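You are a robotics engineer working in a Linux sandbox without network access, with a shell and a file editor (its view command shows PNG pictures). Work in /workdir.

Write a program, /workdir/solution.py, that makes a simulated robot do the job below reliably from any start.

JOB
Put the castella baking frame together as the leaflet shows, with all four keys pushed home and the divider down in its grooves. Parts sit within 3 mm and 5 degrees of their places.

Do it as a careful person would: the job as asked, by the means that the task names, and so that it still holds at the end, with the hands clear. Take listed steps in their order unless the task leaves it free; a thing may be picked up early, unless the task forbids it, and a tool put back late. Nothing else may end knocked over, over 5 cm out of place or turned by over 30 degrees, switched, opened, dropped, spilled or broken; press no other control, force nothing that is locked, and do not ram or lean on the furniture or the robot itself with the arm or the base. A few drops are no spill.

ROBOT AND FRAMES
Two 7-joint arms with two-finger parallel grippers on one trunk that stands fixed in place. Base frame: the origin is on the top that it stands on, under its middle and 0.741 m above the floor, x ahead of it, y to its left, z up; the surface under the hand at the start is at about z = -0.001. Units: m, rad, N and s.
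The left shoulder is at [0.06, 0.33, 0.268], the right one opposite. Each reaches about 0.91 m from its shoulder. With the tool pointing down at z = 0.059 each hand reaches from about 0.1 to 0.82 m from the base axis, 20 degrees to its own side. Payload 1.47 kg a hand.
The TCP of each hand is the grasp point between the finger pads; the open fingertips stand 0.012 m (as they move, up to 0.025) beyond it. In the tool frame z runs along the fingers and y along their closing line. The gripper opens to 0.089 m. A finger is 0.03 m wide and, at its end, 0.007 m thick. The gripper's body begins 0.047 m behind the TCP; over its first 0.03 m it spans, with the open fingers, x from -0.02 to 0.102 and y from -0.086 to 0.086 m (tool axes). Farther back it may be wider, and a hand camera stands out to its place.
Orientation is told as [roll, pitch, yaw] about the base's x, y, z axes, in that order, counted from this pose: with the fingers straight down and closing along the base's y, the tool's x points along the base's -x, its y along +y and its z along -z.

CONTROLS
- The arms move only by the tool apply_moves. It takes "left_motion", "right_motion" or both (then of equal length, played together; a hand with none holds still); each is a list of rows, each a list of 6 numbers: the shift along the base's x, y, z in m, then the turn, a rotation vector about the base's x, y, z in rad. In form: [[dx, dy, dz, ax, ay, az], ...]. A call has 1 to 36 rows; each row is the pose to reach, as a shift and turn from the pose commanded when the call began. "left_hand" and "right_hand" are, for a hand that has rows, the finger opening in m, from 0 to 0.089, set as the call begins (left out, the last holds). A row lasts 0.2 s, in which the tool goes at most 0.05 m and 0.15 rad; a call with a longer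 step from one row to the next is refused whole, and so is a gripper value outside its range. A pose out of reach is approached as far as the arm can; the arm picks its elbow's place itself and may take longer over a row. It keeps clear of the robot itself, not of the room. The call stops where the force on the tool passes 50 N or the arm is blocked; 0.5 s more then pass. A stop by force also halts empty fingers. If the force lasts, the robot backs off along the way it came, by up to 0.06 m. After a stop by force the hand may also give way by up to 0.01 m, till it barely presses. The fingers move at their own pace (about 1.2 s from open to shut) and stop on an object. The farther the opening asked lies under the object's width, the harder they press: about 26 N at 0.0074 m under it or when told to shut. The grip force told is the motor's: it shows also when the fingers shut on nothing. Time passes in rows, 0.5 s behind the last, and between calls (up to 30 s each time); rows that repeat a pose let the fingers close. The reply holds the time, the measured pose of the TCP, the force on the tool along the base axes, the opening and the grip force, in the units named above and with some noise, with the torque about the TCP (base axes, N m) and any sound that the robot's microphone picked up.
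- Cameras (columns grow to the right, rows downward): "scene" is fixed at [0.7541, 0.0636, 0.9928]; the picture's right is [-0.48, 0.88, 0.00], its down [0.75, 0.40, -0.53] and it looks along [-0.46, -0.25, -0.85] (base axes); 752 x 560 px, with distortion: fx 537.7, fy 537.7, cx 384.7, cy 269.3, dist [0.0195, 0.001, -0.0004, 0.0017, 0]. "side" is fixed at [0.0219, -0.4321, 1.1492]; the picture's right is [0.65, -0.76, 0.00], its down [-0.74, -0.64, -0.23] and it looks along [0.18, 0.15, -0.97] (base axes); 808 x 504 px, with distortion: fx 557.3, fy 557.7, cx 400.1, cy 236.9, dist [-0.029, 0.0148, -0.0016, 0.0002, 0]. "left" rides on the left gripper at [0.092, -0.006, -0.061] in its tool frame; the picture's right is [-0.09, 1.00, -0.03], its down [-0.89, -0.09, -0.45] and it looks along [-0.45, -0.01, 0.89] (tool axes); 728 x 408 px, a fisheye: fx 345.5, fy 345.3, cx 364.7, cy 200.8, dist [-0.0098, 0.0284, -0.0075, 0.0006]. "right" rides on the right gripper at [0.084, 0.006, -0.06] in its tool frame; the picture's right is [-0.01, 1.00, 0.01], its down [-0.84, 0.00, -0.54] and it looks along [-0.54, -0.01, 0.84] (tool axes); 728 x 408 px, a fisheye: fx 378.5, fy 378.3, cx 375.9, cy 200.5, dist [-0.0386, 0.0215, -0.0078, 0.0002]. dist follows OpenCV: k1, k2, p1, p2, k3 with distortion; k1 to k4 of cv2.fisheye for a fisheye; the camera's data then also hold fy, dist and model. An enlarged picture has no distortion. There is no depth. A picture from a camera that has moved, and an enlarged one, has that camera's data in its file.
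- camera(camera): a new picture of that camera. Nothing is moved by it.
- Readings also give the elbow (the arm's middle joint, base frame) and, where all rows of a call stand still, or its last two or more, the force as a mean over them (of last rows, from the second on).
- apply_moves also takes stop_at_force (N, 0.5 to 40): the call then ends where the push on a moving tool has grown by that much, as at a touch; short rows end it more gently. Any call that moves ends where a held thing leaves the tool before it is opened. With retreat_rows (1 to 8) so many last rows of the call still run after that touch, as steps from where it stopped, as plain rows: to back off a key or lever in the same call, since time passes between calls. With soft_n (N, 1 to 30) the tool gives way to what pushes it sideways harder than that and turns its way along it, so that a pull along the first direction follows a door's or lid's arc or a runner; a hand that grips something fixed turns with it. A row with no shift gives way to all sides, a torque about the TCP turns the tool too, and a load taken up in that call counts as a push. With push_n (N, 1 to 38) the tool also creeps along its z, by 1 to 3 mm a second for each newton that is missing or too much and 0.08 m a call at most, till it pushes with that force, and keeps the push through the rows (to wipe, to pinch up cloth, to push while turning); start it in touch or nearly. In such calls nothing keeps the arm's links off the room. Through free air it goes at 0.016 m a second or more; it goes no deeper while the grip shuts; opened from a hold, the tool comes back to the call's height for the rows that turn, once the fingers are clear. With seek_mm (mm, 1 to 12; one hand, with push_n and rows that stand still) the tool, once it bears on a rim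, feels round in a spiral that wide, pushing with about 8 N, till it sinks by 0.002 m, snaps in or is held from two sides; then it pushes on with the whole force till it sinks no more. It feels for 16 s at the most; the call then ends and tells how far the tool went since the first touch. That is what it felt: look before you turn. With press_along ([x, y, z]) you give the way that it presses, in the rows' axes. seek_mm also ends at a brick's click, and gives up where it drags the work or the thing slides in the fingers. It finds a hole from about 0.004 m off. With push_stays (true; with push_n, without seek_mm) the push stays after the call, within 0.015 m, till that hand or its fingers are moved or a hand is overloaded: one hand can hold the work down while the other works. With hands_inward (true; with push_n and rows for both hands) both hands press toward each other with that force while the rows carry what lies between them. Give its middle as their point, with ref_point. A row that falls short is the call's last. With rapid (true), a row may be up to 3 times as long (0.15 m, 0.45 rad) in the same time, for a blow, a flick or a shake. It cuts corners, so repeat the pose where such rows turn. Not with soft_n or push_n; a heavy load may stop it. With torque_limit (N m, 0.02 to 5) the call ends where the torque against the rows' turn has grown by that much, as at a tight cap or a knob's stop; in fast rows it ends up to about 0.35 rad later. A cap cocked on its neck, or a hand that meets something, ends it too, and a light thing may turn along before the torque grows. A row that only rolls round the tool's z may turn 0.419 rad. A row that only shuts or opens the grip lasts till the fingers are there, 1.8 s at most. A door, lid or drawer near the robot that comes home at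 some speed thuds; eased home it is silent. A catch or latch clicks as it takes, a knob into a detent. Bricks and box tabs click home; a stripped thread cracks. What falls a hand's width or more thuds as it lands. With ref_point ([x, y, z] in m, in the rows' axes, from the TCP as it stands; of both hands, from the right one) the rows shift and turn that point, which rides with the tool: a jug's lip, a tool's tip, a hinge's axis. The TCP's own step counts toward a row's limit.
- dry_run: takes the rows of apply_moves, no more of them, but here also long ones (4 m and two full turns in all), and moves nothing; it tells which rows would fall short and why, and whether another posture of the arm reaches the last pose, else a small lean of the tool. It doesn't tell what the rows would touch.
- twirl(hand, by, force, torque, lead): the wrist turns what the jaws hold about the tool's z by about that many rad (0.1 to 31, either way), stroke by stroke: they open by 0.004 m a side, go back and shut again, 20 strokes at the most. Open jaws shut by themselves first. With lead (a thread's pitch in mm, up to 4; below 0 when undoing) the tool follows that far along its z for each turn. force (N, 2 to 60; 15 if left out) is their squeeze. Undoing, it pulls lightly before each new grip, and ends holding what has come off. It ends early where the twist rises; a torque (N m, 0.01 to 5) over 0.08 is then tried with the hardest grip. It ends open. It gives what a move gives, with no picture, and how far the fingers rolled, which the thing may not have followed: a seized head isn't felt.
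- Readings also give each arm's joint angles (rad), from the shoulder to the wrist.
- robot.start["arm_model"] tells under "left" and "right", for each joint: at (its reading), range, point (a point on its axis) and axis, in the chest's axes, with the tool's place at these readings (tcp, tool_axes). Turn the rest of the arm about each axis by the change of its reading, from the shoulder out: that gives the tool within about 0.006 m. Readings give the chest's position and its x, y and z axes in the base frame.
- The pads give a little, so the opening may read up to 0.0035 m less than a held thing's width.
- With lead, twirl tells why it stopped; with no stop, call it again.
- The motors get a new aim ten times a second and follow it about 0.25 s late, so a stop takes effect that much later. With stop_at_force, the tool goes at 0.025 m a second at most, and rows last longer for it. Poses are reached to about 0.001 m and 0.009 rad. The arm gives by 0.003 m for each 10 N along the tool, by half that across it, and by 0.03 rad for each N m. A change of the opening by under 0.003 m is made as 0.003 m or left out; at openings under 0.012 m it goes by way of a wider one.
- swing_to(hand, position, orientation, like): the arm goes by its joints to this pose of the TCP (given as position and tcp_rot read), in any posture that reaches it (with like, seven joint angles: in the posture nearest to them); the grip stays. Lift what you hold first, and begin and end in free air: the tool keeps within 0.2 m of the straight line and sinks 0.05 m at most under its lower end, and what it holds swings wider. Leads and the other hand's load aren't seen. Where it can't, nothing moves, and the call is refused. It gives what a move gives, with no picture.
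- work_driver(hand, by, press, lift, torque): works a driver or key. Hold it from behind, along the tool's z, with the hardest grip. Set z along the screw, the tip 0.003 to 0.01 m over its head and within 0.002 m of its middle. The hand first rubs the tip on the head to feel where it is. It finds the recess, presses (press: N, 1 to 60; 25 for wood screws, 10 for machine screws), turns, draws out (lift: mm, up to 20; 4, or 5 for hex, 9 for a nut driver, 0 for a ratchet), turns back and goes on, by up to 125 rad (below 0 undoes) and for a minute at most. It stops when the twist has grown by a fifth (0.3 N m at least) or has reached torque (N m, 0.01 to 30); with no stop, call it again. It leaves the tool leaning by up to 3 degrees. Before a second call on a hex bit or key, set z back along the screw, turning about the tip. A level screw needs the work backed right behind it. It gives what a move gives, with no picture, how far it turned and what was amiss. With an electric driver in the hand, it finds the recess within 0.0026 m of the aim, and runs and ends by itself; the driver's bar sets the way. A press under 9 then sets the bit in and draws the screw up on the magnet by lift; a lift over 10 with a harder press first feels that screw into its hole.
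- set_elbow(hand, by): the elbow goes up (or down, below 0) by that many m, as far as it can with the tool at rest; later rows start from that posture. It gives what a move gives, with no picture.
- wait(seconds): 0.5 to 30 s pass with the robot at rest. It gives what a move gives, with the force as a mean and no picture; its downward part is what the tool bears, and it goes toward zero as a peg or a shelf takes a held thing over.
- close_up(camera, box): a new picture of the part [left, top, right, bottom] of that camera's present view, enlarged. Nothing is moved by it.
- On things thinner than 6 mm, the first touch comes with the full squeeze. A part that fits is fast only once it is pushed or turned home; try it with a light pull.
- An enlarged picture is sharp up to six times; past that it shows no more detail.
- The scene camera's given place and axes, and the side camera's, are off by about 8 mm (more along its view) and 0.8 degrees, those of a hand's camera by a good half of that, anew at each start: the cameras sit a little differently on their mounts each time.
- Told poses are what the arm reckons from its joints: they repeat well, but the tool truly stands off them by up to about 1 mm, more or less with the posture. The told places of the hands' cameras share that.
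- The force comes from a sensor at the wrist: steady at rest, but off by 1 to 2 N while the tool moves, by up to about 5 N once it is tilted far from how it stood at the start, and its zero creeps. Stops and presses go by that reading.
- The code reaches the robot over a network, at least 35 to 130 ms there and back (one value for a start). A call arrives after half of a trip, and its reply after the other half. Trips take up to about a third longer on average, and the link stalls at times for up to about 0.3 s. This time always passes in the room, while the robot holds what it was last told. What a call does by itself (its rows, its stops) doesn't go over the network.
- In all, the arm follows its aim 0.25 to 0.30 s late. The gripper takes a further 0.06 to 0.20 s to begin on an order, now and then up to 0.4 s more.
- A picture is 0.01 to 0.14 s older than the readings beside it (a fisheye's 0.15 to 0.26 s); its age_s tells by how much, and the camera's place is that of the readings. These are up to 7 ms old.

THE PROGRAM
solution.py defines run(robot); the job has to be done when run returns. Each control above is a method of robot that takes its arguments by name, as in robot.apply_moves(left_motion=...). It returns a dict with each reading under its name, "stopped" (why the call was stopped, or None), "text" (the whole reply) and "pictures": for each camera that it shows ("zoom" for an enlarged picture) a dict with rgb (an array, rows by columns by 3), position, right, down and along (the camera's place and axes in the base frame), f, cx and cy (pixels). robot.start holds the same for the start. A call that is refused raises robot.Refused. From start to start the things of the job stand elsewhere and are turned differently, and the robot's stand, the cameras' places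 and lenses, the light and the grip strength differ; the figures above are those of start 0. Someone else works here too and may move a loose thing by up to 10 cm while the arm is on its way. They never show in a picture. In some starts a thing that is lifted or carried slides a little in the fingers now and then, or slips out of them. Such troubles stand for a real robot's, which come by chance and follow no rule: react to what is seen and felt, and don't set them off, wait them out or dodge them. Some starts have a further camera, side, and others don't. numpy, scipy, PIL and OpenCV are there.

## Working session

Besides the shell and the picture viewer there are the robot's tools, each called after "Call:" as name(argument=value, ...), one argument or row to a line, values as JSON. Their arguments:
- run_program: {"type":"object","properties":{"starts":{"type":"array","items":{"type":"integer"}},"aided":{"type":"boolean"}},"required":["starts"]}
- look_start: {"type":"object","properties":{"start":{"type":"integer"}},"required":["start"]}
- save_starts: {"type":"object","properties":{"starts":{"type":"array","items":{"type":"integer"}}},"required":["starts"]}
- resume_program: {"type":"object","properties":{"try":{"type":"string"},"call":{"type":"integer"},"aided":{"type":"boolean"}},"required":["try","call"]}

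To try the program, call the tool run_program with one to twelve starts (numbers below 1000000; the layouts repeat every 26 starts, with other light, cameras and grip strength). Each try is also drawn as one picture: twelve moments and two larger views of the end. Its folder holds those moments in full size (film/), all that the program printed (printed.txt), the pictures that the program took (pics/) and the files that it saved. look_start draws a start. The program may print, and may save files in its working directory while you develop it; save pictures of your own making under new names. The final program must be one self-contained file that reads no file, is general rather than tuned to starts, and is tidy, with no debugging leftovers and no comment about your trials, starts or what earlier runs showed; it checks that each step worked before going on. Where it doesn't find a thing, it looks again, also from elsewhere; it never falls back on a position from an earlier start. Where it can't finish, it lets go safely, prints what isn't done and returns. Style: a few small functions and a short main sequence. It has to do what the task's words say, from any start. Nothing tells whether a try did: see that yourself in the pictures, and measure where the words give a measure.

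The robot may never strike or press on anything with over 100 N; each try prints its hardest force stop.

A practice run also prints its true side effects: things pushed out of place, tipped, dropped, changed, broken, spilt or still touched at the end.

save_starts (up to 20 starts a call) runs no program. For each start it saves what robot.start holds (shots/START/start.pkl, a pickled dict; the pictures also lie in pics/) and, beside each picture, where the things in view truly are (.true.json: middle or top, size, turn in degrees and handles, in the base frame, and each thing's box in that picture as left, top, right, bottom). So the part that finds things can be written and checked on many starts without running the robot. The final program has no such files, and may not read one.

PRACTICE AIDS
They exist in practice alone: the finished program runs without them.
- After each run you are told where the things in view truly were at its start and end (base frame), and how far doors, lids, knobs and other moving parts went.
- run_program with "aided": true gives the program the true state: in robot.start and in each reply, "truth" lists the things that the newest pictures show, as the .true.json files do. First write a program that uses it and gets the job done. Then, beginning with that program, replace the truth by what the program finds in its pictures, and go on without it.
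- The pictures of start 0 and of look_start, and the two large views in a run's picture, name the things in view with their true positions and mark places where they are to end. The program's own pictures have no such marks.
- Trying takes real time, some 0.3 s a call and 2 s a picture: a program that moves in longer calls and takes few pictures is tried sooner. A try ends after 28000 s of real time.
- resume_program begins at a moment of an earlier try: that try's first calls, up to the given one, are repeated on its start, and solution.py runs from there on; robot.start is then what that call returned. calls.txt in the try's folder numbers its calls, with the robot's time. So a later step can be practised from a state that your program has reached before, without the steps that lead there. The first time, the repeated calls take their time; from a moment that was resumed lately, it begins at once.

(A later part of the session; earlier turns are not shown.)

```bash
cd /workdir && ls -la . dev tmp runs && wc -l dev/*.py && cat dev/build.sh
```

```text
.:
total 64
drwxr-xr-x  8 agent agent  4096 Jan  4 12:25 .
drwxr-xr-x 22 root  root   4096 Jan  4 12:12 ..
drwxr-xr-x  2 agent agent  4096 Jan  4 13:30 dev
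drwxr-xr-x  2 agent agent  4096 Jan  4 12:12 pics
drwxr-xr-x 21 agent agent  4096 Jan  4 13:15 runs
drwxr-xr-x 36 agent agent  4096 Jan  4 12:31 shots
-rw-r--r--  1 agent agent 32232 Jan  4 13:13 solution.py
drwxr-xr-x  3 agent agent  4096 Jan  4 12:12 start0
drwxr-xr-x  2 agent agent  4096 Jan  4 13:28 tmp

dev:
total 124
drwxr-xr-x 2 agent agent  4096 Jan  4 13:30 .
drwxr-xr-x 8 agent agent  4096 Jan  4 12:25 ..
-rwxr-xr-x 1 agent agent   138 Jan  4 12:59 build.sh
-rw-r--r-- 1 agent agent 10126 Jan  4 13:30 p1_geometry.py
-rw-r--r-- 1 agent agent  7138 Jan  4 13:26 p2_views.py
-rw-r--r-- 1 agent agent 16440 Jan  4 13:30 p3_robot.py
-rw-r--r-- 1 agent agent 18486 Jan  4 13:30 p4_vision.py
-rw-r--r-- 1 agent agent  7867 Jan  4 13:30 p5_handling.py
-rw-r--r-- 1 agent agent 15441 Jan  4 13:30 p6_assembly.py
-rw-r--r-- 1 agent agent  1833 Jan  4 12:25 x1.py
-rw-r--r-- 1 agent agent  4000 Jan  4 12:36 x2.py
-rw-r--r-- 1 agent agent  1813 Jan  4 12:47 x3.py
-rw-r--r-- 1 agent agent  1319 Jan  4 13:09 x4.py
-rw-r--r-- 1 agent agent   345 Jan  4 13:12 x5.py
-rw-r--r-- 1 agent agent  4760 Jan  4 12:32 x_base.py

runs:
total 84
drwxr-xr-x 21 agent agent 4096 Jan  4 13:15 .
drwxr-xr-x  8 agent agent 4096 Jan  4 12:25 ..
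drwxr-xr-x  4 agent agent 4096 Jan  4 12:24 003_start1
drwxr-xr-x  4 agent agent 4096 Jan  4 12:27 004_start19
drwxr-xr-x  4 agent agent 4096 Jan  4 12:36 006_start19
drwxr-xr-x  4 agent agent 4096 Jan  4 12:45 007_start19
drwxr-xr-x  4 agent agent 4096 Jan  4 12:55 008_start19
drwxr-xr-x  4 agent agent 4096 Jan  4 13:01 009_start1
drwxr-xr-x  4 agent agent 4096 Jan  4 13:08 010_start0
drwxr-xr-x  4 agent agent 4096 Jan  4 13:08 010_start1
drwxr-xr-x  4 agent agent 4096 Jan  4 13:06 010_start6
drwxr-xr-x  4 agent agent 4096 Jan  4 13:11 011_start11
drwxr-xr-x  4 agent agent 4096 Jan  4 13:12 011_start20
drwxr-xr-x  4 agent agent 4096 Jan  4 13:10 011_start6
drwxr-xr-x  4 agent agent 4096 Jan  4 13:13 012_start6
drwxr-xr-x  4 agent agent 4096 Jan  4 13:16 013_start13
drwxr-xr-x  4 agent agent 4096 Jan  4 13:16 013_start23
drwxr-xr-x  4 agent agent 4096 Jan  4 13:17 013_start3
drwxr-xr-x  4 agent agent 4096 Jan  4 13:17 013_start6
drwxr-xr-x  4 agent agent 4096 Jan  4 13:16 013_start7
drwxr-xr-x  4 agent agent 4096 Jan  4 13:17 013_start9

tmp:
total 8324
drwxr-xr-x 2 agent agent   4096 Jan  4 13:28 .
drwxr-xr-x 8 agent agent   4096 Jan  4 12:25 ..
-rw-r--r-- 1 agent agent 348593 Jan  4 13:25 a.jpg
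-rw-r--r-- 1 agent agent  74241 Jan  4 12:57 a.png
-rw-r--r-- 1 agent agent   3933 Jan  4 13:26 cal0.pkl
-rw-r--r-- 1 agent agent   3933 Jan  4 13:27 cal1.pkl
-rw-r--r-- 1 agent agent   3933 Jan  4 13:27 cal11.pkl
-rw-r--r-- 1 agent agent   3933 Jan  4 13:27 cal13.pkl
-rw-r--r-- 1 agent agent   3933 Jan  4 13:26 cal20.pkl
-rw-r--r-- 1 agent agent   3933 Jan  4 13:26 cal23.pkl
-rw-r--r-- 1 agent agent   3933 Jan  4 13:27 cal3.pkl
-rw-r--r-- 1 agent agent   3231 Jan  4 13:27 cal6.pkl
-rw-r--r-- 1 agent agent   3933 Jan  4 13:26 cal7.pkl
-rw-r--r-- 1 agent agent   3933 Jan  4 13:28 cal9.pkl
-rw-r--r-- 1 agent agent   1848 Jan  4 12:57 col.py
-rw-r--r-- 1 agent agent    903 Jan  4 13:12 draw.py
-rw-r--r-- 1 agent agent 157312 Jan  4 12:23 lay.png
-rw-r--r-- 1 agent agent   1892 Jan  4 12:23 lay.py
-rw-r--r-- 1 agent agent  99765 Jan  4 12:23 lay2.png
-rw-r--r-- 1 agent agent 604484 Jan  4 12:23 m0.jpg
-rw-r--r-- 1 agent agent 611738 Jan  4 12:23 m12.jpg
-rw-r--r-- 1 agent agent 608970 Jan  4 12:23 m18.jpg
-rw-r--r-- 1 agent agent 221617 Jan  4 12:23 m24.jpg
-rw-r--r-- 1 agent agent 646491 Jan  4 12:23 m6.jpg
-rw-r--r-- 1 agent agent   5684 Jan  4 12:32 measure.py
-rw-r--r-- 1 agent agent   1076 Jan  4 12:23 mont.py
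-rw-r--r-- 1 agent agent   1058 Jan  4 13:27 o1.txt
-rw-r--r-- 1 agent agent    869 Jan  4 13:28 o2.txt
-rw-r--r-- 1 agent agent   2458 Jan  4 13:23 off.py
-rw-r--r-- 1 agent agent   1282 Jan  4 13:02 pil.py
-rw-r--r-- 1 agent agent   1357 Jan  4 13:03 pil2.py
-rw-r--r-- 1 agent agent    724 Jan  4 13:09 t1.py
-rw-r--r-- 1 agent agent    774 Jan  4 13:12 t2.py
-rw-r--r-- 1 agent agent   1415 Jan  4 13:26 t3.py
-rw-r--r-- 1 agent agent    373 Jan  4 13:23 t4.py
-rw-r--r-- 1 agent agent    986 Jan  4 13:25 t5.py
-rw-r--r-- 1 agent agent    955 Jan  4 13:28 t6.py
-rw-r--r-- 1 agent agent    622 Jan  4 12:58 tb.py
-rw-r--r-- 1 agent agent    581 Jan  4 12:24 tile.py
-rw-r--r-- 1 agent agent 647247 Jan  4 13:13 w0.png
-rw-r--r-- 1 agent agent 579360 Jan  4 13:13 w1.png
-rw-r--r-- 1 agent agent 552767 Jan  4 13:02 w11.png
-rw-r--r-- 1 agent agent 559152 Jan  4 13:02 w14.png
-rw-r--r-- 1 agent agent 641180 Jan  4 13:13 w2.png
-rw-r--r-- 1 agent agent 635700 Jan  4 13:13 w3.png
-rw-r--r-- 1 agent agent 651454 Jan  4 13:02 w6.png
-rw-r--r-- 1 agent agent 716472 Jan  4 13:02 w7.png
  249 dev/p1_geometry.py
  140 dev/p2_views.py
  315 dev/p3_robot.py
  344 dev/p4_vision.py
  159 dev/p5_handling.py
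  295 dev/p6_assembly.py
   29 dev/x1.py
   62 dev/x2.py
   27 dev/x3.py
   29 dev/x4.py
    4 dev/x5.py
   85 dev/x_base.py
 1738 total
#!/bin/bash
# usage: build.sh [extra files]  -> solution.py
cd /workdir; cat dev/p[0-9]_*.py "$@" | grep -v '^from p[0-9]_' > solution.py
```

```bash
cd /workdir && cat dev/p1_geometry.py dev/p2_views.py
```

```text
"""Puts the castella baking frame together: a side, both ends, the other side, four keys, the divider.

Parts are found by fitting their edges to the pictures, which also calibrates the cameras.
Every move is checked beforehand against a box model of the arms and the bench, and every
step is checked afterwards by looking.
"""
import collections
import functools
import itertools

import cv2
import numpy as np
from scipy.spatial.transform import Rotation

X, Y, Z = np.eye(3)
NIL = np.zeros(3)
MM = 0.001
inv, norm = np.linalg.inv, np.linalg.norm


class Setback(Exception):
    """A step did not go as planned, so it has to be planned again from what is seen now."""


def attempt(step, *arguments):
    """The step's result, or None where it meets a setback."""
    try:
        return step(*arguments)
    except Setback:
        return None


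# ---------------------------------------------------------------- poses and boxes

def unit(v):
    return v / (norm(v, axis=-1, keepdims=True) + 1e-12)


def dot(a, b):
    return np.einsum("...i,...i", a, b)


def pose(at=NIL, turn=NIL):
    """4 x 4 poses from places and rotation vectors."""
    turn = np.array(turn, float)
    T = np.zeros(np.broadcast_shapes(np.shape(at), turn.shape)[:-1] + (4, 4))
    T[..., :3, :3] = Rotation.from_rotvec(turn.reshape(-1, 3)).as_matrix().reshape(turn.shape + (3,))
    T[..., :3, 3], T[..., 3, 3] = at, 1
    return T


def framed(at, x, y, z):
    """4 x 4 poses from places and axes."""
    top = np.stack(np.broadcast_arrays(x, y, z, at), -1)
    return np.concatenate([top, np.broadcast_to([0, 0, 0, 1.0], top.shape[:-2] + (1, 4))], -2)


def place(T):
    return T[..., :3, 3]


def axis(T, k):
    return T[..., :3, k]


def apply(T, points):
    return points @ T[..., :3, :3].swapaxes(-1, -2) + place(T)[..., None, :]


def moved(T, shift=NIL, turn=NIL):
    """T shifted, and turned about its own origin, in base axes."""
    result = pose(shift, turn) @ T
    result[..., :3, 3] = place(T) + shift
    return result


def change(a, b):
    """The shift and turn that take pose a to the poses b."""
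    turn = b[..., :3, :3] @ a[..., :3, :3].swapaxes(-1, -2)
    turn = Rotation.from_matrix(turn.reshape(-1, 3, 3)).as_rotvec().reshape(turn.shape[:-1])
    return np.concatenate([place(b) - place(a), turn], -1)


def near(a, b, shift, turn):
    way = change(a, b)
    return (norm(way[..., :3], axis=-1) < shift) & (norm(way[..., 3:], axis=-1) < turn)


def line(a, b, step, turn=0.1):
    """Evenly spaced poses from a to b."""
    way = change(a, b)
    t = np.linspace(0, 1, 2 + int(max(norm(way[:3]) / step, norm(way[3:]) / turn)))[:, None]
    return moved(a, t * way[:3], t * way[3:])


def choices(*values):
    """Every combination of the values, as one column for each kind."""
    return [column.reshape(-1, 1) for column in np.meshgrid(*values)]


def boxes(*spans):
    """Boxes (three axes, middle, half sizes) from spans x0, x1, y0, y1, z0, z1 in mm."""
    spans = np.reshape(spans, (-1, 3, 2)) * MM
    axes = np.broadcast_to(np.eye(3), (len(spans), 3, 3))
    return np.concatenate([axes, spans.mean(2)[:, None], np.ptp(spans, axis=2)[:, None] / 2], 1)


def placed(T, solid, scale=1.0):
    """The boxes of a solid at each of the poses T."""
    result = (solid * np.c_[[1, 1, 1, scale, scale]]) @ T[..., None, :3, :3].swapaxes(-1, -2)
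    result[..., 3, :] += place(T)[..., None, :]
    result[..., 4, :] = solid[:, 4] * scale
    return result


def grown(solid, margin):
    return solid + np.c_[[0, 0, 0, 0, margin]]


def separation(a, b):
    """How far apart boxes are, pair by pair, along their best separating axis."""
    crossed = np.cross(a[:, :3, None], b[:, None, :3]).reshape(-1, 9, 3)
    crossed = np.where(norm(crossed, axis=2, keepdims=True) > 0.01, unit(crossed), Z)
    ways = np.concatenate([a[:, :3], b[:, :3], crossed], 1)
    spread = sum(abs(ways @ c[:, :3].swapaxes(1, 2)) @ c[:, 4, :, None] for c in (a, b))
    return (abs(ways @ (a[:, 3] - b[:, 3])[..., None]) - spread).max(axis=(1, 2))


def gap(solids, others, enough=0.03):
    """The clearance, up to `enough`, between each of the solids and the other boxes."""
    own = solids.reshape(-1, 5, 3)
    reach, other_reach = ((abs(c[:, :3]) * c[:, 4, :, None]).sum(1) for c in (own, others))
    near = abs(own[:, None, 3] - others[:, 3]) - reach[:, None] - other_reach < enough
    i, j = np.nonzero(near.all(2))
    result = np.full(len(own), float(enough))
    np.minimum.at(result, i, separation(own[i], others[j]))
    return result.reshape(solids.shape[:-2]).min(-1)


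def first_hit(eye, rays, solid):
    """How far each ray from the eye goes before it enters one of the boxes."""
    start = dot(solid[:, :3], (eye - solid[:, 3])[:, None]).astype(np.float32)
    half = (solid[:, 4] - 0.02 * MM).astype(np.float32)
    enter, leave = -np.inf, np.inf
    for k in range(3):
        pace = (1 / (rays @ solid[:, k].T + 1e-9)).astype(np.float32)
        middle, span = -start[:, k] * pace, half[:, k] * abs(pace)
        enter, leave = np.maximum(enter, middle - span), np.minimum(leave, middle + span)
    return np.where((enter < leave) & (enter > 0), enter, np.inf).min(1, initial=np.inf)


# ---------------------------------------------------------------- the parts' shapes

def ring(points):
    return list(zip(points, points[1:] + points[:1]))


def loft(*rings):
    """The edges of a solid that runs through these rings of points."""
    rails = [edge for a, b in zip(rings, rings[1:]) for edge in zip(a, b)]
    return ring(rings[0]) + ring(rings[-1]) + rails


def level_ring(x0, x1, y, z):
    return [(x0, -y, z), (x1, -y, z), (x1, y, z), (x0, y, z)]


def both_ends(edges):
    return edges + [[(-x, y, z) for x, y, z in edge] for edge in edges]


class Shape:
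    """A part at its nominal size, given in mm: x runs along it, y through it and z up."""

    def __init__(self, name, edges, bulk, solid=None, alike=(), similar=(), spacing=7):
        self.name = name
        self.bulk = boxes(*bulk)                    # its outline; the first box is the one to grip
        self.solid = boxes(*(solid or bulk))        # with its holes
        self.half = (abs(self.bulk[:, 3]) + self.bulk[:, 4]).max(0)
        self.alike = pose(turn=np.pi * np.array([NIL, *alike]))         # half turns that change nothing
        self.similar = pose(turn=np.pi * np.array([NIL, *similar]))     # half turns that change little
        points, tangents = [], []
        for a, b in np.array(edges, float):
            count = max(2, round(norm(b - a) / spacing))
            points += [a + (b - a) * (k + 1) / (count + 1) for k in range(count)]
            tangents += [unit(b - a)] * count
        self.points, self.tangents = np.array(points) * MM, np.array(tangents)
        around = unit(np.array(list(itertools.product((-2, -0.7, 0.7, 2), repeat=3))))
        self.inward = self.contains(self.points[:, None] + 2.5 * MM * around) @ around
        cloud = np.random.default_rng(0).uniform(-1, 1, (400, 3)) * self.half
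        self.inside = cloud[self.contains(cloud, MM)][:48]

    def contains(self, points, margin=0.0):
        return (abs(points[..., None, :] - self.solid[:, 3]) < self.solid[:, 4] - margin).all(-1).any(-1)


def side_shape():
    outline = [(-133, -9), (133, -9), (133, 9), (5.6, 9), (5.6, 3.1), (-5.6, 3.1), (-5.6, 9), (-133, 9)]
    mortise = [(90.25, -15.8), (109.75, -15.8), (109.75, 15.8), (90.25, 15.8)]
    edges = loft(*([(x, y, z) for x, y in outline] for z in (-35, 35)))
    edges += both_ends(loft(*([(x, y, z) for x, z in mortise] for y in (-9, 9))))
    solid = [(-6, 6, -9, 3.1, -35, 35)]
    for s in (-1, 1):
        solid += [(5.6 * s, 90.25 * s, -9, 9, -35, 35), (109.75 * s, 133 * s, -9, 9, -35, 35),
                  (90 * s, 110 * s, -9, 9, 15.8, 35), (90 * s, 110 * s, -9, 9, -35, -15.8)]
    return Shape("long side", edges, [(-133, 133, -9, 9, -35, 35)], solid, alike=[Y], similar=[Z])


def end_shape():
    def section(x, y, z):
        return [(x, -y, -z), (x, y, -z), (x, y, z), (x, -y, z)]

    edges = loft(section(99.5, 9, 15.2), section(103.5, 7, 13.2))[4:]
    for s in (-1, 1):
        edges += ring(level_ring(72.4, 84, 4.35, 15.2 * s)) + [[(55, -9, 35 * s), (55, 9, 35 * s)]]
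        for y in (-9, 9):
            steps = [(0, y, 35 * s), (55, y, 35 * s), (55, y, 15.2 * s), (99.5, y, 15.2 * s)]
            edges += list(zip(steps, steps[1:]))
    body = (-55, 55, -9, 9, -35, 35)
    solid = [body] + [(-99.5 - 2 * c, 99.5 + 2 * c, c - 9, 9 - c, c - 15.2, 15.2 - c) for c in (0, 1, 2)]
    return Shape("short end", both_ends(edges), [body, (-103.5, 103.5, -9, 9, -15.2, 15.2)], solid,
                 alike=[X, Y, Z], spacing=5)


def divider_shape():
    rings = [level_ring(c - 60.8, 60.8 - c, 5 - c, z) for c, z in ((1.2, -35), (0, -32), (0, 32), (1.2, 35))]
    solid = [(-60.8, 60.8, -5, 5, -32, 32), (-59.6, 59.6, -3.8, 3.8, -35, 35)]
    return Shape("divider", loft(*rings[1:3]) + ring(rings[0]) + ring(rings[3]), [(-60.8, 60.8, -5, 5, -35, 35)],
                 solid, alike=[X, Y, Z], spacing=6)


def key_shape():
    """The shank is flush with the head on the -x side, which goes against the frame."""
    head, shank = (-10.7, 10.7, -6.5, 6.5, -2, 42.6), (-11, -1, -4, 4, -42.9, -2.4)
    edges = loft(level_ring(-10.7, 10.7, 6.5, -2), level_ring(-10.7, 10.7, 6.5, 42.6))
    edges += loft(level_ring(-11, -1, 4, -2.7), level_ring(-11, -1, 4, -18),
                  level_ring(-11, -4.1, 4, -38.5), level_ring(-10, -5, 2.85, -42.9))[4:]
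    solid = [head, (-11, -1, -4, 4, -18, -2), (-11, -2.6, -4, 4, -28, -2), (-11, -4.1, -4, 4, -38.5, -2),
             (-10, -5, -2.85, 2.85, -42.9, -2)]
    return Shape("key", edges, [head, shank], solid, similar=[Z], spacing=3.5)


def holder_shape():
    edges = loft(level_ring(-119, 119, 14.2, -19.5), level_ring(-119, 119, 14.2, 24.2))
    block = (-119, 119, -14.2, 14.2, -19.5, 24)
    return Shape("key holder", edges, [block, (-125, 125, -31, 31, -24, -18)], [block], alike=[Z])


SIDE, END, DIVIDER, KEY, HOLDER = side_shape(), end_shape(), divider_shape(), key_shape(), holder_shape()
from p1_geometry import *


# ---------------------------------------------------------------- cameras and pictures

class Camera:
    """What has been learnt about one camera: how it sits off its told pose, and its colour cast."""

    def __init__(self, name):
        self.name, self.error, self.tint = name, np.zeros(6), None

    def nudge(self, by):
        self.error = self.error + by


class View:
    """One picture, with the boxes of the robot and of the parts as they stood when it was taken."""

    def __init__(self, camera, picture, screens):
        self.camera, self.lens, self.error = camera, picture, np.zeros(6)
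        rough = framed(*(np.array(picture[k], float) for k in ("position", "right", "down", "along")))
        self.told = pose(place(rough), Rotation.from_matrix(rough[:3, :3]).as_rotvec())
        self.screens = screens
        self.focal = np.array([picture["f"], picture.get("fy", picture["f"])])
        self.middle = np.array([picture["cx"], picture["cy"]]) - 0.5
        self.rgb = cv2.GaussianBlur(picture["rgb"].astype(np.float32), (0, 0), 0.7)
        self.size = np.array(self.rgb.shape[1::-1])
        level = np.log(cv2.GaussianBlur(self.rgb, (0, 0), 0.8) + 8)
        self.tone = np.dstack([level[..., :2] - level[..., 1:], level[..., 1]])
        self.wood = self.redwood = None

    @property
    def T(self):
        return moved(self.told @ pose(*self.camera.error.reshape(2, 3)), *self.error.reshape(2, 3))

    def nudge(self, by):
        self.error = self.error + by

    def radius(self, angle):
        """How far from the picture's middle a ray at this angle to the lens axis lands."""
        k = self.lens.get("dist", np.zeros(5))
        if self.lens.get("model") == "fisheye":
            return angle * np.polyval([k[3], k[2], k[1], k[0], 1], angle * angle)
        return np.tan(angle) * np.polyval([k[4], k[1], k[0], 1], np.tan(angle) ** 2)

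    def project(self, points):
        """The pixels of these points, and which of them are in the picture."""
        T = self.T.astype(points.dtype)
        local = (points - place(T)) @ T[:3, :3]
        off = np.hypot(local[..., 0], local[..., 1]) + 1e-12
        angle = np.arctan2(off, local[..., 2])
        flat = local[..., :2] * (self.radius(np.minimum(angle, 1.1)) / off)[..., None]
        if self.lens.get("model") == "radial":
            skew = np.array(self.lens["dist"][3:1:-1])
            flat = flat * (1 + 2 * flat @ skew)[..., None] + skew * dot(flat, flat)[..., None]
        pixels = flat * self.focal + self.middle
        return pixels, (angle < 0.98) & (pixels > 1).all(-1) & (pixels < self.size - 2).all(-1)

    def rays(self, step):
        """The direction of every step-th pixel."""
        pixels = np.dstack(np.meshgrid(*(np.arange(step // 2, n, step) for n in self.size)))
        flat, angles = (pixels - self.middle) / self.focal, np.linspace(0, 1.1, 100)
        angle = np.interp(norm(flat, axis=2), self.radius(angles), angles)[..., None]
        return np.dstack([unit(flat) * np.sin(angle), np.cos(angle)]) @ self.T[:3, :3].T

    def sees(self, points, solid=boxes()):
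        """Which of the points are in the picture and hidden neither by the robot nor by the solid."""
        seen, eye = self.project(points)[1], place(self.T)
        rays = points[seen] - eye
        seen[seen] = first_hit(eye, unit(rays), np.concatenate([self.screens, solid])) > norm(rays, axis=1) - MM
        return seen

    def mark_wood(self, board_points):
        """Rates each pixel from 0 to 1 as wood, and as the keys' dark red wood, by its tone against the board's."""
        tones = sample(self.tone, self.project(board_points[self.sees(board_points)])[0])
        if self.camera.tint is None and len(tones) > len(board_points) / 5:
            self.camera.tint = np.median(tones[tones[:, 0] < np.percentile(tones[:, 0], 30) + 0.08], 0)
        tone = self.tone - (self.neutral() + [-0.1, 0.21, -0.5] if self.camera.tint is None else self.camera.tint)
        self.wood = np.clip((tone @ [1, 0.45, 0] - 0.09) / 0.14, 0, 1).astype(np.float32)
        self.redwood = np.clip((tone @ [1, -0.3, -0.2] - 0.42) / 0.2, 0, 1).astype(np.float32) * self.wood

    def hidden(self):
        """The pixels that the robot covers."""
        rays = self.rays(8)
        hidden = np.isfinite(first_hit(place(self.T), rays.reshape(-1, 3), grown(self.screens, MM)))
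        return cv2.resize(hidden.reshape(rays.shape[:2]).astype(np.float32), self.size)

    @property
    def maybe_wood(self):
        return np.maximum(self.wood, self.hidden)

    def neutral(self):
        """The tone of the brighter grey things in the picture."""
        pale = self.tone[(norm(self.tone[..., :2] - [0.03, 0.05], axis=2) < 0.2) & (self.rgb.max(2) < 250)]
        blue = pale @ [0, -1, 1]
        return np.median(pale[blue >= np.percentile(blue, 75)], 0) if len(pale) else np.array([0, 0, 5.0])

    def green(self):
        tone = cv2.GaussianBlur(self.tone, (0, 0), 1.5) - self.neutral()
        return (tone @ [-2, 1, 0] > 0.2) & (tone[..., 0] < -0.02)


def sample(image, pixels):
    """The image's values at the nearest pixels."""
    column, row = np.moveaxis(np.rint(pixels).astype(int), -1, 0)
    return image[row.clip(0, image.shape[0] - 1), column.clip(0, image.shape[1] - 1)]


def find_board(views, level):
    """The pose of the green board's top, with x along it, and its half length and width."""
    cell = 0.005
    grid = np.dstack(np.broadcast_arrays(*np.meshgrid(np.arange(-0.2, 1.2, cell), np.arange(-1, 1, cell)), level))
    votes, looks = np.zeros((2,) + grid.shape[:2])
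    for view in views:
        seen = view.sees(grid.reshape(-1, 3)).reshape(looks.shape)
        looks += seen
        votes += seen & sample(view.green(), view.project(grid)[0])
    mask = cv2.morphologyEx((votes > looks / 3.5).astype(np.uint8), cv2.MORPH_OPEN, np.ones((5, 5)))
    count, labels = cv2.connectedComponents(cv2.dilate(mask, np.ones((13, 13))))
    if count < 2:
        raise Setback("the board is not in sight")
    cells = np.argwhere((labels == np.bincount(labels[mask > 0]).argmax()) & (mask > 0))
    points = grid[tuple(cells.T)]
    frames = pose(turn=Z * np.radians(np.arange(0, 180, 0.5))[:, None])
    spans = np.percentile(apply(inv(frames), points), [0.5, 99.5], axis=1)
    best = np.argmin(spans[1, :, 1] - spans[0, :, 1])
    return frames[best] @ pose(spans[:, best].mean(0)), np.ptp(spans[:, best, :2], axis=0) / 2 / 0.99


def print_beside(board, views):
    """How much black print on a pale ground the pictures show along the board's +y edge."""
    along, up = np.random.default_rng(0).uniform(0, 1, (2, 3000))
    points = apply(board, np.c_[0.36 * along - 0.18, 0.205 + 0.11 * up, 0.03 + 0.19 * up])
    marks = []
    for view in views:
        grey, patch = np.log(view.rgb[..., 1] + 8), np.ones((9, 9))
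        ink = (cv2.morphologyEx(grey, cv2.MORPH_BLACKHAT, patch) > 0.25) & (cv2.dilate(grey, patch) > np.percentile(grey, 60))
        marks.append(sample(ink, view.project(points[view.sees(points)])[0]))
    return np.concatenate(marks + [[0]]).mean()
```

```bash
cd /workdir && cat dev/p3_robot.py
```

```text
from p2_views import *


# ---------------------------------------------------------------- the robot and the bench

WIDEST = 0.089
MOST_ROWS = 36
RISES = np.array([0, 15, 30, 45, 60, 80, 100, 120, 150, 190, 240, 300, 360]) * MM
PALM = boxes((-24, 24, -46, 46, -85, -47), (-38, 38, -48, 48, -205, -85), (20, 104, -22, 22, -115, -47),
             (-68, -30, -18, 18, -127, -81))
TRUNK = boxes((-110, 55, -65, 65, 0, 135), (-75, 25, -40, 40, 0, 1200))
JOINT_RANGE = np.array([[-2.2, -0.85, -1, 0.75, -1.9, 0.35, -2.93], [2.2, 1.6, 1, 2.95, 1.9, 2.2, 2.93]])
DOWN = pose(turn=np.pi * Y)


def fingertip(opening):
    """How far the fingertips stand beyond the TCP."""
    return np.sqrt(0.055 ** 2 - (opening / 2 - 0.009) ** 2) - 0.030


def fingers(opening):
    """The fingers' pads, backs and knuckles as boxes in the tool frame."""
    y, z = opening / 2 / MM, fingertip(opening) / MM
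    pieces = (15, 6, 0, 43), (8, 10.5, 5, 43), (13, 22, 42, 56), (13, 42, 54, 80)
    return boxes(*((-x, x, s * y, s * (y + thick), z - root, z - tip) for x, thick, tip, root in pieces for s in (-1, 1)))


class Dropped(Setback):
    """A part has left the fingers."""


class Part:
    def __init__(self, shape, T, resting=True):
        self.shape, self.T, self.resting = shape, T, resting

    def nudge(self, by):
        self.T = moved(self.T, by[:3], by[3:])


class Arm:
    """The joints and links of one arm, which always works with its elbow up."""

    def __init__(self, start, name, tool):
        model = start["arm_model"][name]
        chest = framed(np.array(start["chest position"]), *np.array(start["chest axes"]))
        self.points, self.axes = apply(chest, np.array(model["point"])), unit(np.array(model["axis"]) @ chest[:3, :3].T)
        self.zero, self.tool, self.sense = np.array(model["at"]), tool, np.sign(self.axes[0, 2])
        self.shoulder, _, elbow, wrist, _, flange = self.points[1:]
        self.upper, self.fore = norm(elbow - self.shoulder), norm(wrist - elbow)
        self.kinks = np.arccos(abs(dot(self.axes[[2, 4]], unit(np.array([elbow - self.shoulder, wrist - elbow])))))
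        self.length = dot(place(tool) - wrist, axis(tool, 2))
        heel = place(tool) - self.length * axis(tool, 2)
        self.crank = norm(heel - wrist)
        self.column = placed(pose(self.shoulder), boxes((-65, 65, -65, 65, -270, -60)))
        self.limbs = {}
        for joint, a, b, hinge, inner, outer, thick in ((5, wrist, heel, 5, 52, 52, 50), (3, elbow, wrist, 3, 58, 108, 55),
                                                        (2, self.shoulder, elbow, 3, 102, 60, 58)):
            x, y = unit(b - a), -self.sense * self.axes[hinge]
            limb = boxes((-thick, norm(b - a) / MM + 45, -inner, outer, -thick, thick))
            self.limbs[joint] = placed(framed(a, x, y, np.cross(x, y)), limb)

    def joints(self, T):
        """The joint angles at these tool poses."""
        z = axis(T, 2)
        wrist = heel = place(T) - self.length * z - self.shoulder
        for _ in range(8):
            out, span = unit(wrist * [1, 1, 0]), norm(wrist, axis=-1).clip(0.06, self.upper + self.fore - 1e-6)
            slope = np.arctan2(dot(wrist, out), wrist[..., 2])
            upper = slope - self.kinks[0] - np.arccos((self.upper ** 2 + span ** 2 - self.fore ** 2) / (2 * self.upper * span))
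            fore = slope + self.kinks[1] + np.arccos((self.fore ** 2 + span ** 2 - self.upper ** 2) / (2 * self.fore * span))
            forearm = out * np.sin(fore)[..., None] + Z * np.cos(fore)[..., None]
            hinge = unit(np.cross(forearm, z))
            crank = np.cross(z, hinge)
            wrist = heel - self.crank * crank
        across = np.cross(Z, out)
        return np.stack([self.sense * np.arctan2(out[..., 1], out[..., 0]), upper, 0 * upper, fore - upper,
                         self.sense * np.arctan2(dot(np.cross(across, hinge), forearm), dot(across, hinge)),
                         np.arccos(dot(forearm, z).clip(-1, 1)),
                         self.sense * np.arctan2(-dot(crank, axis(T, 1)), dot(crank, axis(T, 0)))], -1)

    def links(self, angles):
        """How each link has moved, at these joint angles, from where it was at the start."""
        turns = pose(self.points, (angles - self.zero)[..., None] * self.axes) @ pose(-self.points)
        return list(itertools.accumulate(np.moveaxis(turns, -3, 0), np.matmul))

    def tool_at(self, angles):
        return self.links(angles)[-1] @ self.tool

    def reaches(self, T, leeway=0.0):
        """Which tool poses the arm takes without being stretched, cramped or near a joint's limit."""
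        angles, heel = self.joints(T), place(T) - self.length * axis(T, 2) - self.shoulder
        within = (angles > JOINT_RANGE[0] - leeway) & (angles < JOINT_RANGE[1] + leeway)
        return within.all(-1) & (norm(heel[..., :2], axis=-1) > 0.19 - leeway / 4)

    def body(self, T, angles, opening):
        """The boxes of fingers, gripper and arm."""
        links = self.links(angles)
        return np.concatenate([placed(T, np.concatenate([fingers(opening), PALM]))]
                              + [placed(links[joint], limb) for joint, limb in self.limbs.items()], -3)


class Hand(Arm):
    """One arm's readings and moves."""

    def __init__(self, cell, name):
        self.cell, self.name, self.load, self.hold = cell, name, None, None
        super().__init__(cell.reply, name, self.T)
        self.aim, self.nest, self.parked = self.T, None, self.column
        self.bracket = inv(self.T) @ View(None, cell.reply["pictures"][name], None).told

    def reading(self, what):
        return np.array(self.cell.reply[f"{self.name}_{what}"], float)

    @property
    def T(self):
        return pose(self.reading("position"), Rotation.from_euler("xyz", self.reading("tcp_rot")).as_rotvec()) @ DOWN

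    @property
    def angles(self):
        return self.reading("joint angles")

    @property
    def opening(self):
        return float(self.reading("grip_width"))

    @property
    def other(self):
        return next(hand for hand in self.cell.hands if hand is not self)

    def standing(self):
        return self.body(self.T, self.angles, self.opening)

    def room(self, T, opening, obstacles, carried=None, angles=None):
        """The clearance at these tool poses; carried are boxes in the tool frame."""
        body = self.body(T, self.joints(T) if angles is None else angles, opening)
        others = np.concatenate([obstacles, self.cell.furniture, self.cell.ground, TRUNK, self.other.column])
        room = np.minimum(gap(body, others), gap(body[..., :-3, :, :], self.column))
        if carried is not None:
            room = np.minimum(room, gap(placed(T, carried), np.concatenate([others, self.column])))
        return room

    def present_room(self, T, angles=None, sway=0.0):
        """The clearance at these tool poses for the hand and its load, with all else as it stands."""
        cell = self.cell
        obstacles = np.concatenate([cell.bulk(p for p in cell.parts if p is not self.load), self.other.standing()])
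        carried = grown(placed(self.hold, self.load.shape.bulk, cell.scale), sway) if self.load else None
        return self.room(T, self.opening, obstacles, carried, angles)

    def route(self, goal):
        """The poses to go through on a clear way to the goal: up as far as needed, across and down."""
        ends = np.array([self.aim, goal])
        slack = np.minimum(self.present_room(ends), 0) - 2 * MM
        for margin, height in itertools.product((0.012, 0.003), place(ends)[:, 2].min() + RISES):
            tops = moved(ends, Z * (height - place(ends)[:, 2:]).clip(0))
            if (self.present_room(tops, sway=0.012).min() < margin or not self.reaches(tops[place(ends)[:, 2] < height], 0.1).all() or any(
                    self.present_room(line(*pair, 0.01)).min() < least for *pair, least in zip(ends, tops, slack))):
                continue
            first, last = self.joints(tops)
            for tuck in (0, 0.3, 0.6):
                middle = (first + last) / 2 + tuck * np.array([0, -1, 0, 1, 0, 0, 0])
                stops = [first, middle, last] if tuck or abs(last[0] - first[0]) > 1.1 else [first, last]
                angles = np.concatenate([np.linspace(a, b, 40 // (len(stops) - 1)) for a, b in zip(stops, stops[1:])])
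                if self.present_room(self.tool_at(angles), angles, sway=0.012).min() > margin - MM:
                    return [tops[0], *map(self.tool_at, stops[1:-1]), tops[1]]
        raise Setback(f"the {self.name} hand has no clear way")

    def travel(self, goal, insist=True):
        """Takes the hand, and what it holds, through free air to the goal; an idle other hand makes way."""
        route = attempt(self.route, goal)
        if not route and insist and not self.other.load:
            self.other.park()
        top, *swings = route or self.route(goal)
        for move, T in [(self.glide, top), *((self.swing, T) for T in swings), (self.glide, goal)]:
            move = self.glide if near(self.aim, T, 0.03, 0.15) else move
            if not near(self.aim, T, 0.3 * MM, 0.003) and (move(T) or not near(self.T, T, 0.005, 0.05)):
                self.aim = self.T
                raise Setback(f"the {self.name} hand did not arrive ({self.cell.reply['stopped']})")

    def swing(self, goal):
        orientation = Rotation.from_matrix((goal @ DOWN)[:3, :3]).as_euler("xyz")
        return self.order(self.cell.robot.swing_to, goal, hand=self.name, position=place(goal).tolist(),
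                          orientation=orientation.tolist(), like=self.joints(goal).tolist())

    def glide(self, goal, step=0.025, pause=0, opening=None, **options):
        """Goes straight to the goal and stays for `pause` rows; returns why it stopped early, if it did."""
        step = max(step, norm(place(goal) - place(self.aim)) / (MOST_ROWS - 1 - pause))
        rows = change(self.aim, line(self.aim, goal, step)[1:]).tolist()
        options[f"{self.name}_motion"] = rows + rows[-1:] * pause
        if opening is not None:
            options[f"{self.name}_hand"] = float(min(opening, WIDEST))
        return self.order(self.cell.robot.apply_moves, goal, **options)

    def set_opening(self, opening):
        self.glide(self.aim, opening=opening)

    def order(self, control, goal, **arguments):
        try:
            self.cell.reply = control(**arguments)
        except self.cell.robot.Refused as refusal:
            raise Setback(f"a move of the {self.name} hand was refused ({refusal})") from None
        stopped = self.cell.reply["stopped"]
        self.aim = self.T if stopped else goal
        if self.load:
            self.load.T = self.T @ self.hold
            if self.opening < 0.003 or "left the tool" in str(stopped):
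                part, self.load = self.load, None
                self.cell.parts.remove(part)
                raise Dropped(f"a {part.shape.name} slipped out of the {self.name} hand")
        return stopped

    def park(self):
        """Folds the arm away beside its own shoulder."""
        out = axis(pose(turn=Z * np.sign(self.shoulder[1]) * np.arange(1, -0.6, -0.2)[:, None]), 0)
        spin = pose(turn=Z * self.sense * np.clip(self.angles[6], -2.2, 2.2))
        spots = framed(self.shoulder + 0.29 * out + 0.1 * Z, out, np.cross(out, Z), -Z) @ spin
        if self.nest is None or not near(self.aim, self.nest, MM, 0.01):
            self.travel(spots[np.argmax(self.room(spots, WIDEST, boxes()))], insist=False)
            self.nest, self.parked = self.aim, self.standing()


class Cell:
    """The robot and all that is known of the bench in front of it."""

    def __init__(self, robot):
        self.robot, self.reply = robot, robot.start
        self.hands = [Hand(self, "left"), Hand(self, "right")]
        self.cameras = {name: Camera(name) for name in robot.start["pictures"]}
        self.arms_at_start = np.concatenate([hand.standing() for hand in self.hands])
        self.parts, self.base, self.calibrated = [], None, False
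        self.rng, self.unrest = np.random.default_rng(0), 0.0
        self.scale, self.level = 1.0, 0.006
        self.board, self.board_half, self.furniture = None, None, None

    def find_bench(self, views):
        """Finds the board, and sets room aside for the leaflet beside it and for the wall behind that."""
        board, self.board_half = find_board(views, self.level)
        self.board = max((board, moved(board, turn=np.pi * Z)), key=lambda T: print_beside(T, views))
        wall = placed(self.board, boxes((-360, -140, 370, 600, 0, 1500), (-360, 250, 520, 600, 0, 1500)))
        wall[:, 3] += axis(self.board, 1) * (0.014 - gap(wall[:, None], self.arms_at_start)).clip(0)[:, None]
        leaflet = placed(self.board @ pose(0.178 * Y, -0.52 * X), boxes((-260, 260, 0, 60, -20, 305)))
        self.furniture = np.concatenate([leaflet, wall])
        for view in views:
            self.mark_wood(view)

    @property
    def ground(self):
        x, y = self.board_half / MM
        return placed(moved(self.board, Z * (self.level - self.board[2, 3])),
                      boxes((-x, x, -y, y, -50, 0), (-3000, 3000, -3000, 3000, -500, -11.5)))

    def nudge(self, by):
        self.level, self.scale = self.level + by[0], self.scale + by[1]

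    def settled(self, shape, T):
        """The poses T, raised or lowered to rest on the board."""
        return moved(T, Z * (self.level + self.scale * abs(T[..., 2, :3]) @ shape.half - T[..., 2, 3])[..., None])

    def on_board(self, points, margin=0.0):
        return (abs(apply(inv(self.board), points)[..., :2]) < self.board_half - margin).all(-1)

    def bulk(self, parts):
        return np.concatenate([boxes()] + [placed(p.T, p.shape.bulk, self.scale) for p in parts])

    def solid(self, parts):
        return np.concatenate([boxes()] + [placed(p.T, p.shape.solid, self.scale) for p in parts])

    def of(self, shape):
        return [part for part in self.parts if part.shape is shape]

    def view(self, name, picture):
        screens = [TRUNK]
        for hand in self.hands:
            screens += [hand.column, placed(hand.T, fingers(hand.opening)) if hand.name == name else hand.standing()]
        view = View(self.cameras[name], picture, np.concatenate(screens))
        if self.board is not None:
            self.mark_wood(view)
        return view

    def mark_wood(self, view):
        spots = np.random.default_rng(0).uniform(-0.9, 0.9, (600, 3)) * np.r_[self.board_half, 0]
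        view.mark_wood(apply(self.board, spots))

    def picture(self, name):
        return self.view(name, self.robot.camera(camera=name)["pictures"][name])


def go_and_see(hand, target, distance, dislike, lowest=0.0):
    """Takes a picture of the target from the free place that dislike(joint angles, camera poses) rates lowest."""
    slants, headings, rolls, far = np.meshgrid(np.radians([0, 15, 30, 45, 60]), np.radians(np.arange(0, 360, 22.5)),
                                               np.radians(np.arange(0, 360, 22.5)), [1, 1.25, 1.6, 2.1])
    turns = [pose(turn=a.reshape(-1, 1) * k) for a, k in ((headings, Z), (np.pi + slants, Y), (rolls, Z))]
    eyes = pose(target) @ turns[0] @ turns[1] @ turns[2] @ pose(-Z * distance * far.reshape(-1, 1))
    tools = eyes @ inv(hand.bracket)
    lean = np.arccos(-tools[:, 2, 2].clip(-1, 1))
    usable = hand.reaches(tools) & (lean < 0.8) & (tools[:, 2, 3] > lowest)
    cost = dislike(hand.joints(tools[usable]), eyes[usable]) + (0.6 * lean + 1.5 * far.ravel())[usable]
    tools = tools[usable][np.argsort(cost)]
    for first in range(0, len(tools), 40):
        batch = tools[first:first + 40]
        for tool in batch[hand.present_room(batch) > 0.022][:1]:
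            if attempt(hand.route, tool):
                hand.travel(tool)
                return [hand.cell.picture(hand.name)]
    return []


def scan(hand, targets, distance, lowest):
    """Pictures of the targets, with the wrist turned further for each, from steep and from slanted in turn."""
    views, spins = [], np.linspace(2.4, -2.4, len(targets)) * (1 if hand.angles[6] > 0 else -1)
    for target, spin, slant in zip(targets, spins, itertools.cycle((0.0, 0.7))):
        def dislike(angles, eyes):
            return abs(angles[:, 6] - spin) + 1.5 * abs(np.arccos(-eyes[:, 2, 2].clip(-1, 1)) - slant)

        views += go_and_see(hand, target, distance, dislike, lowest)
    return views
```

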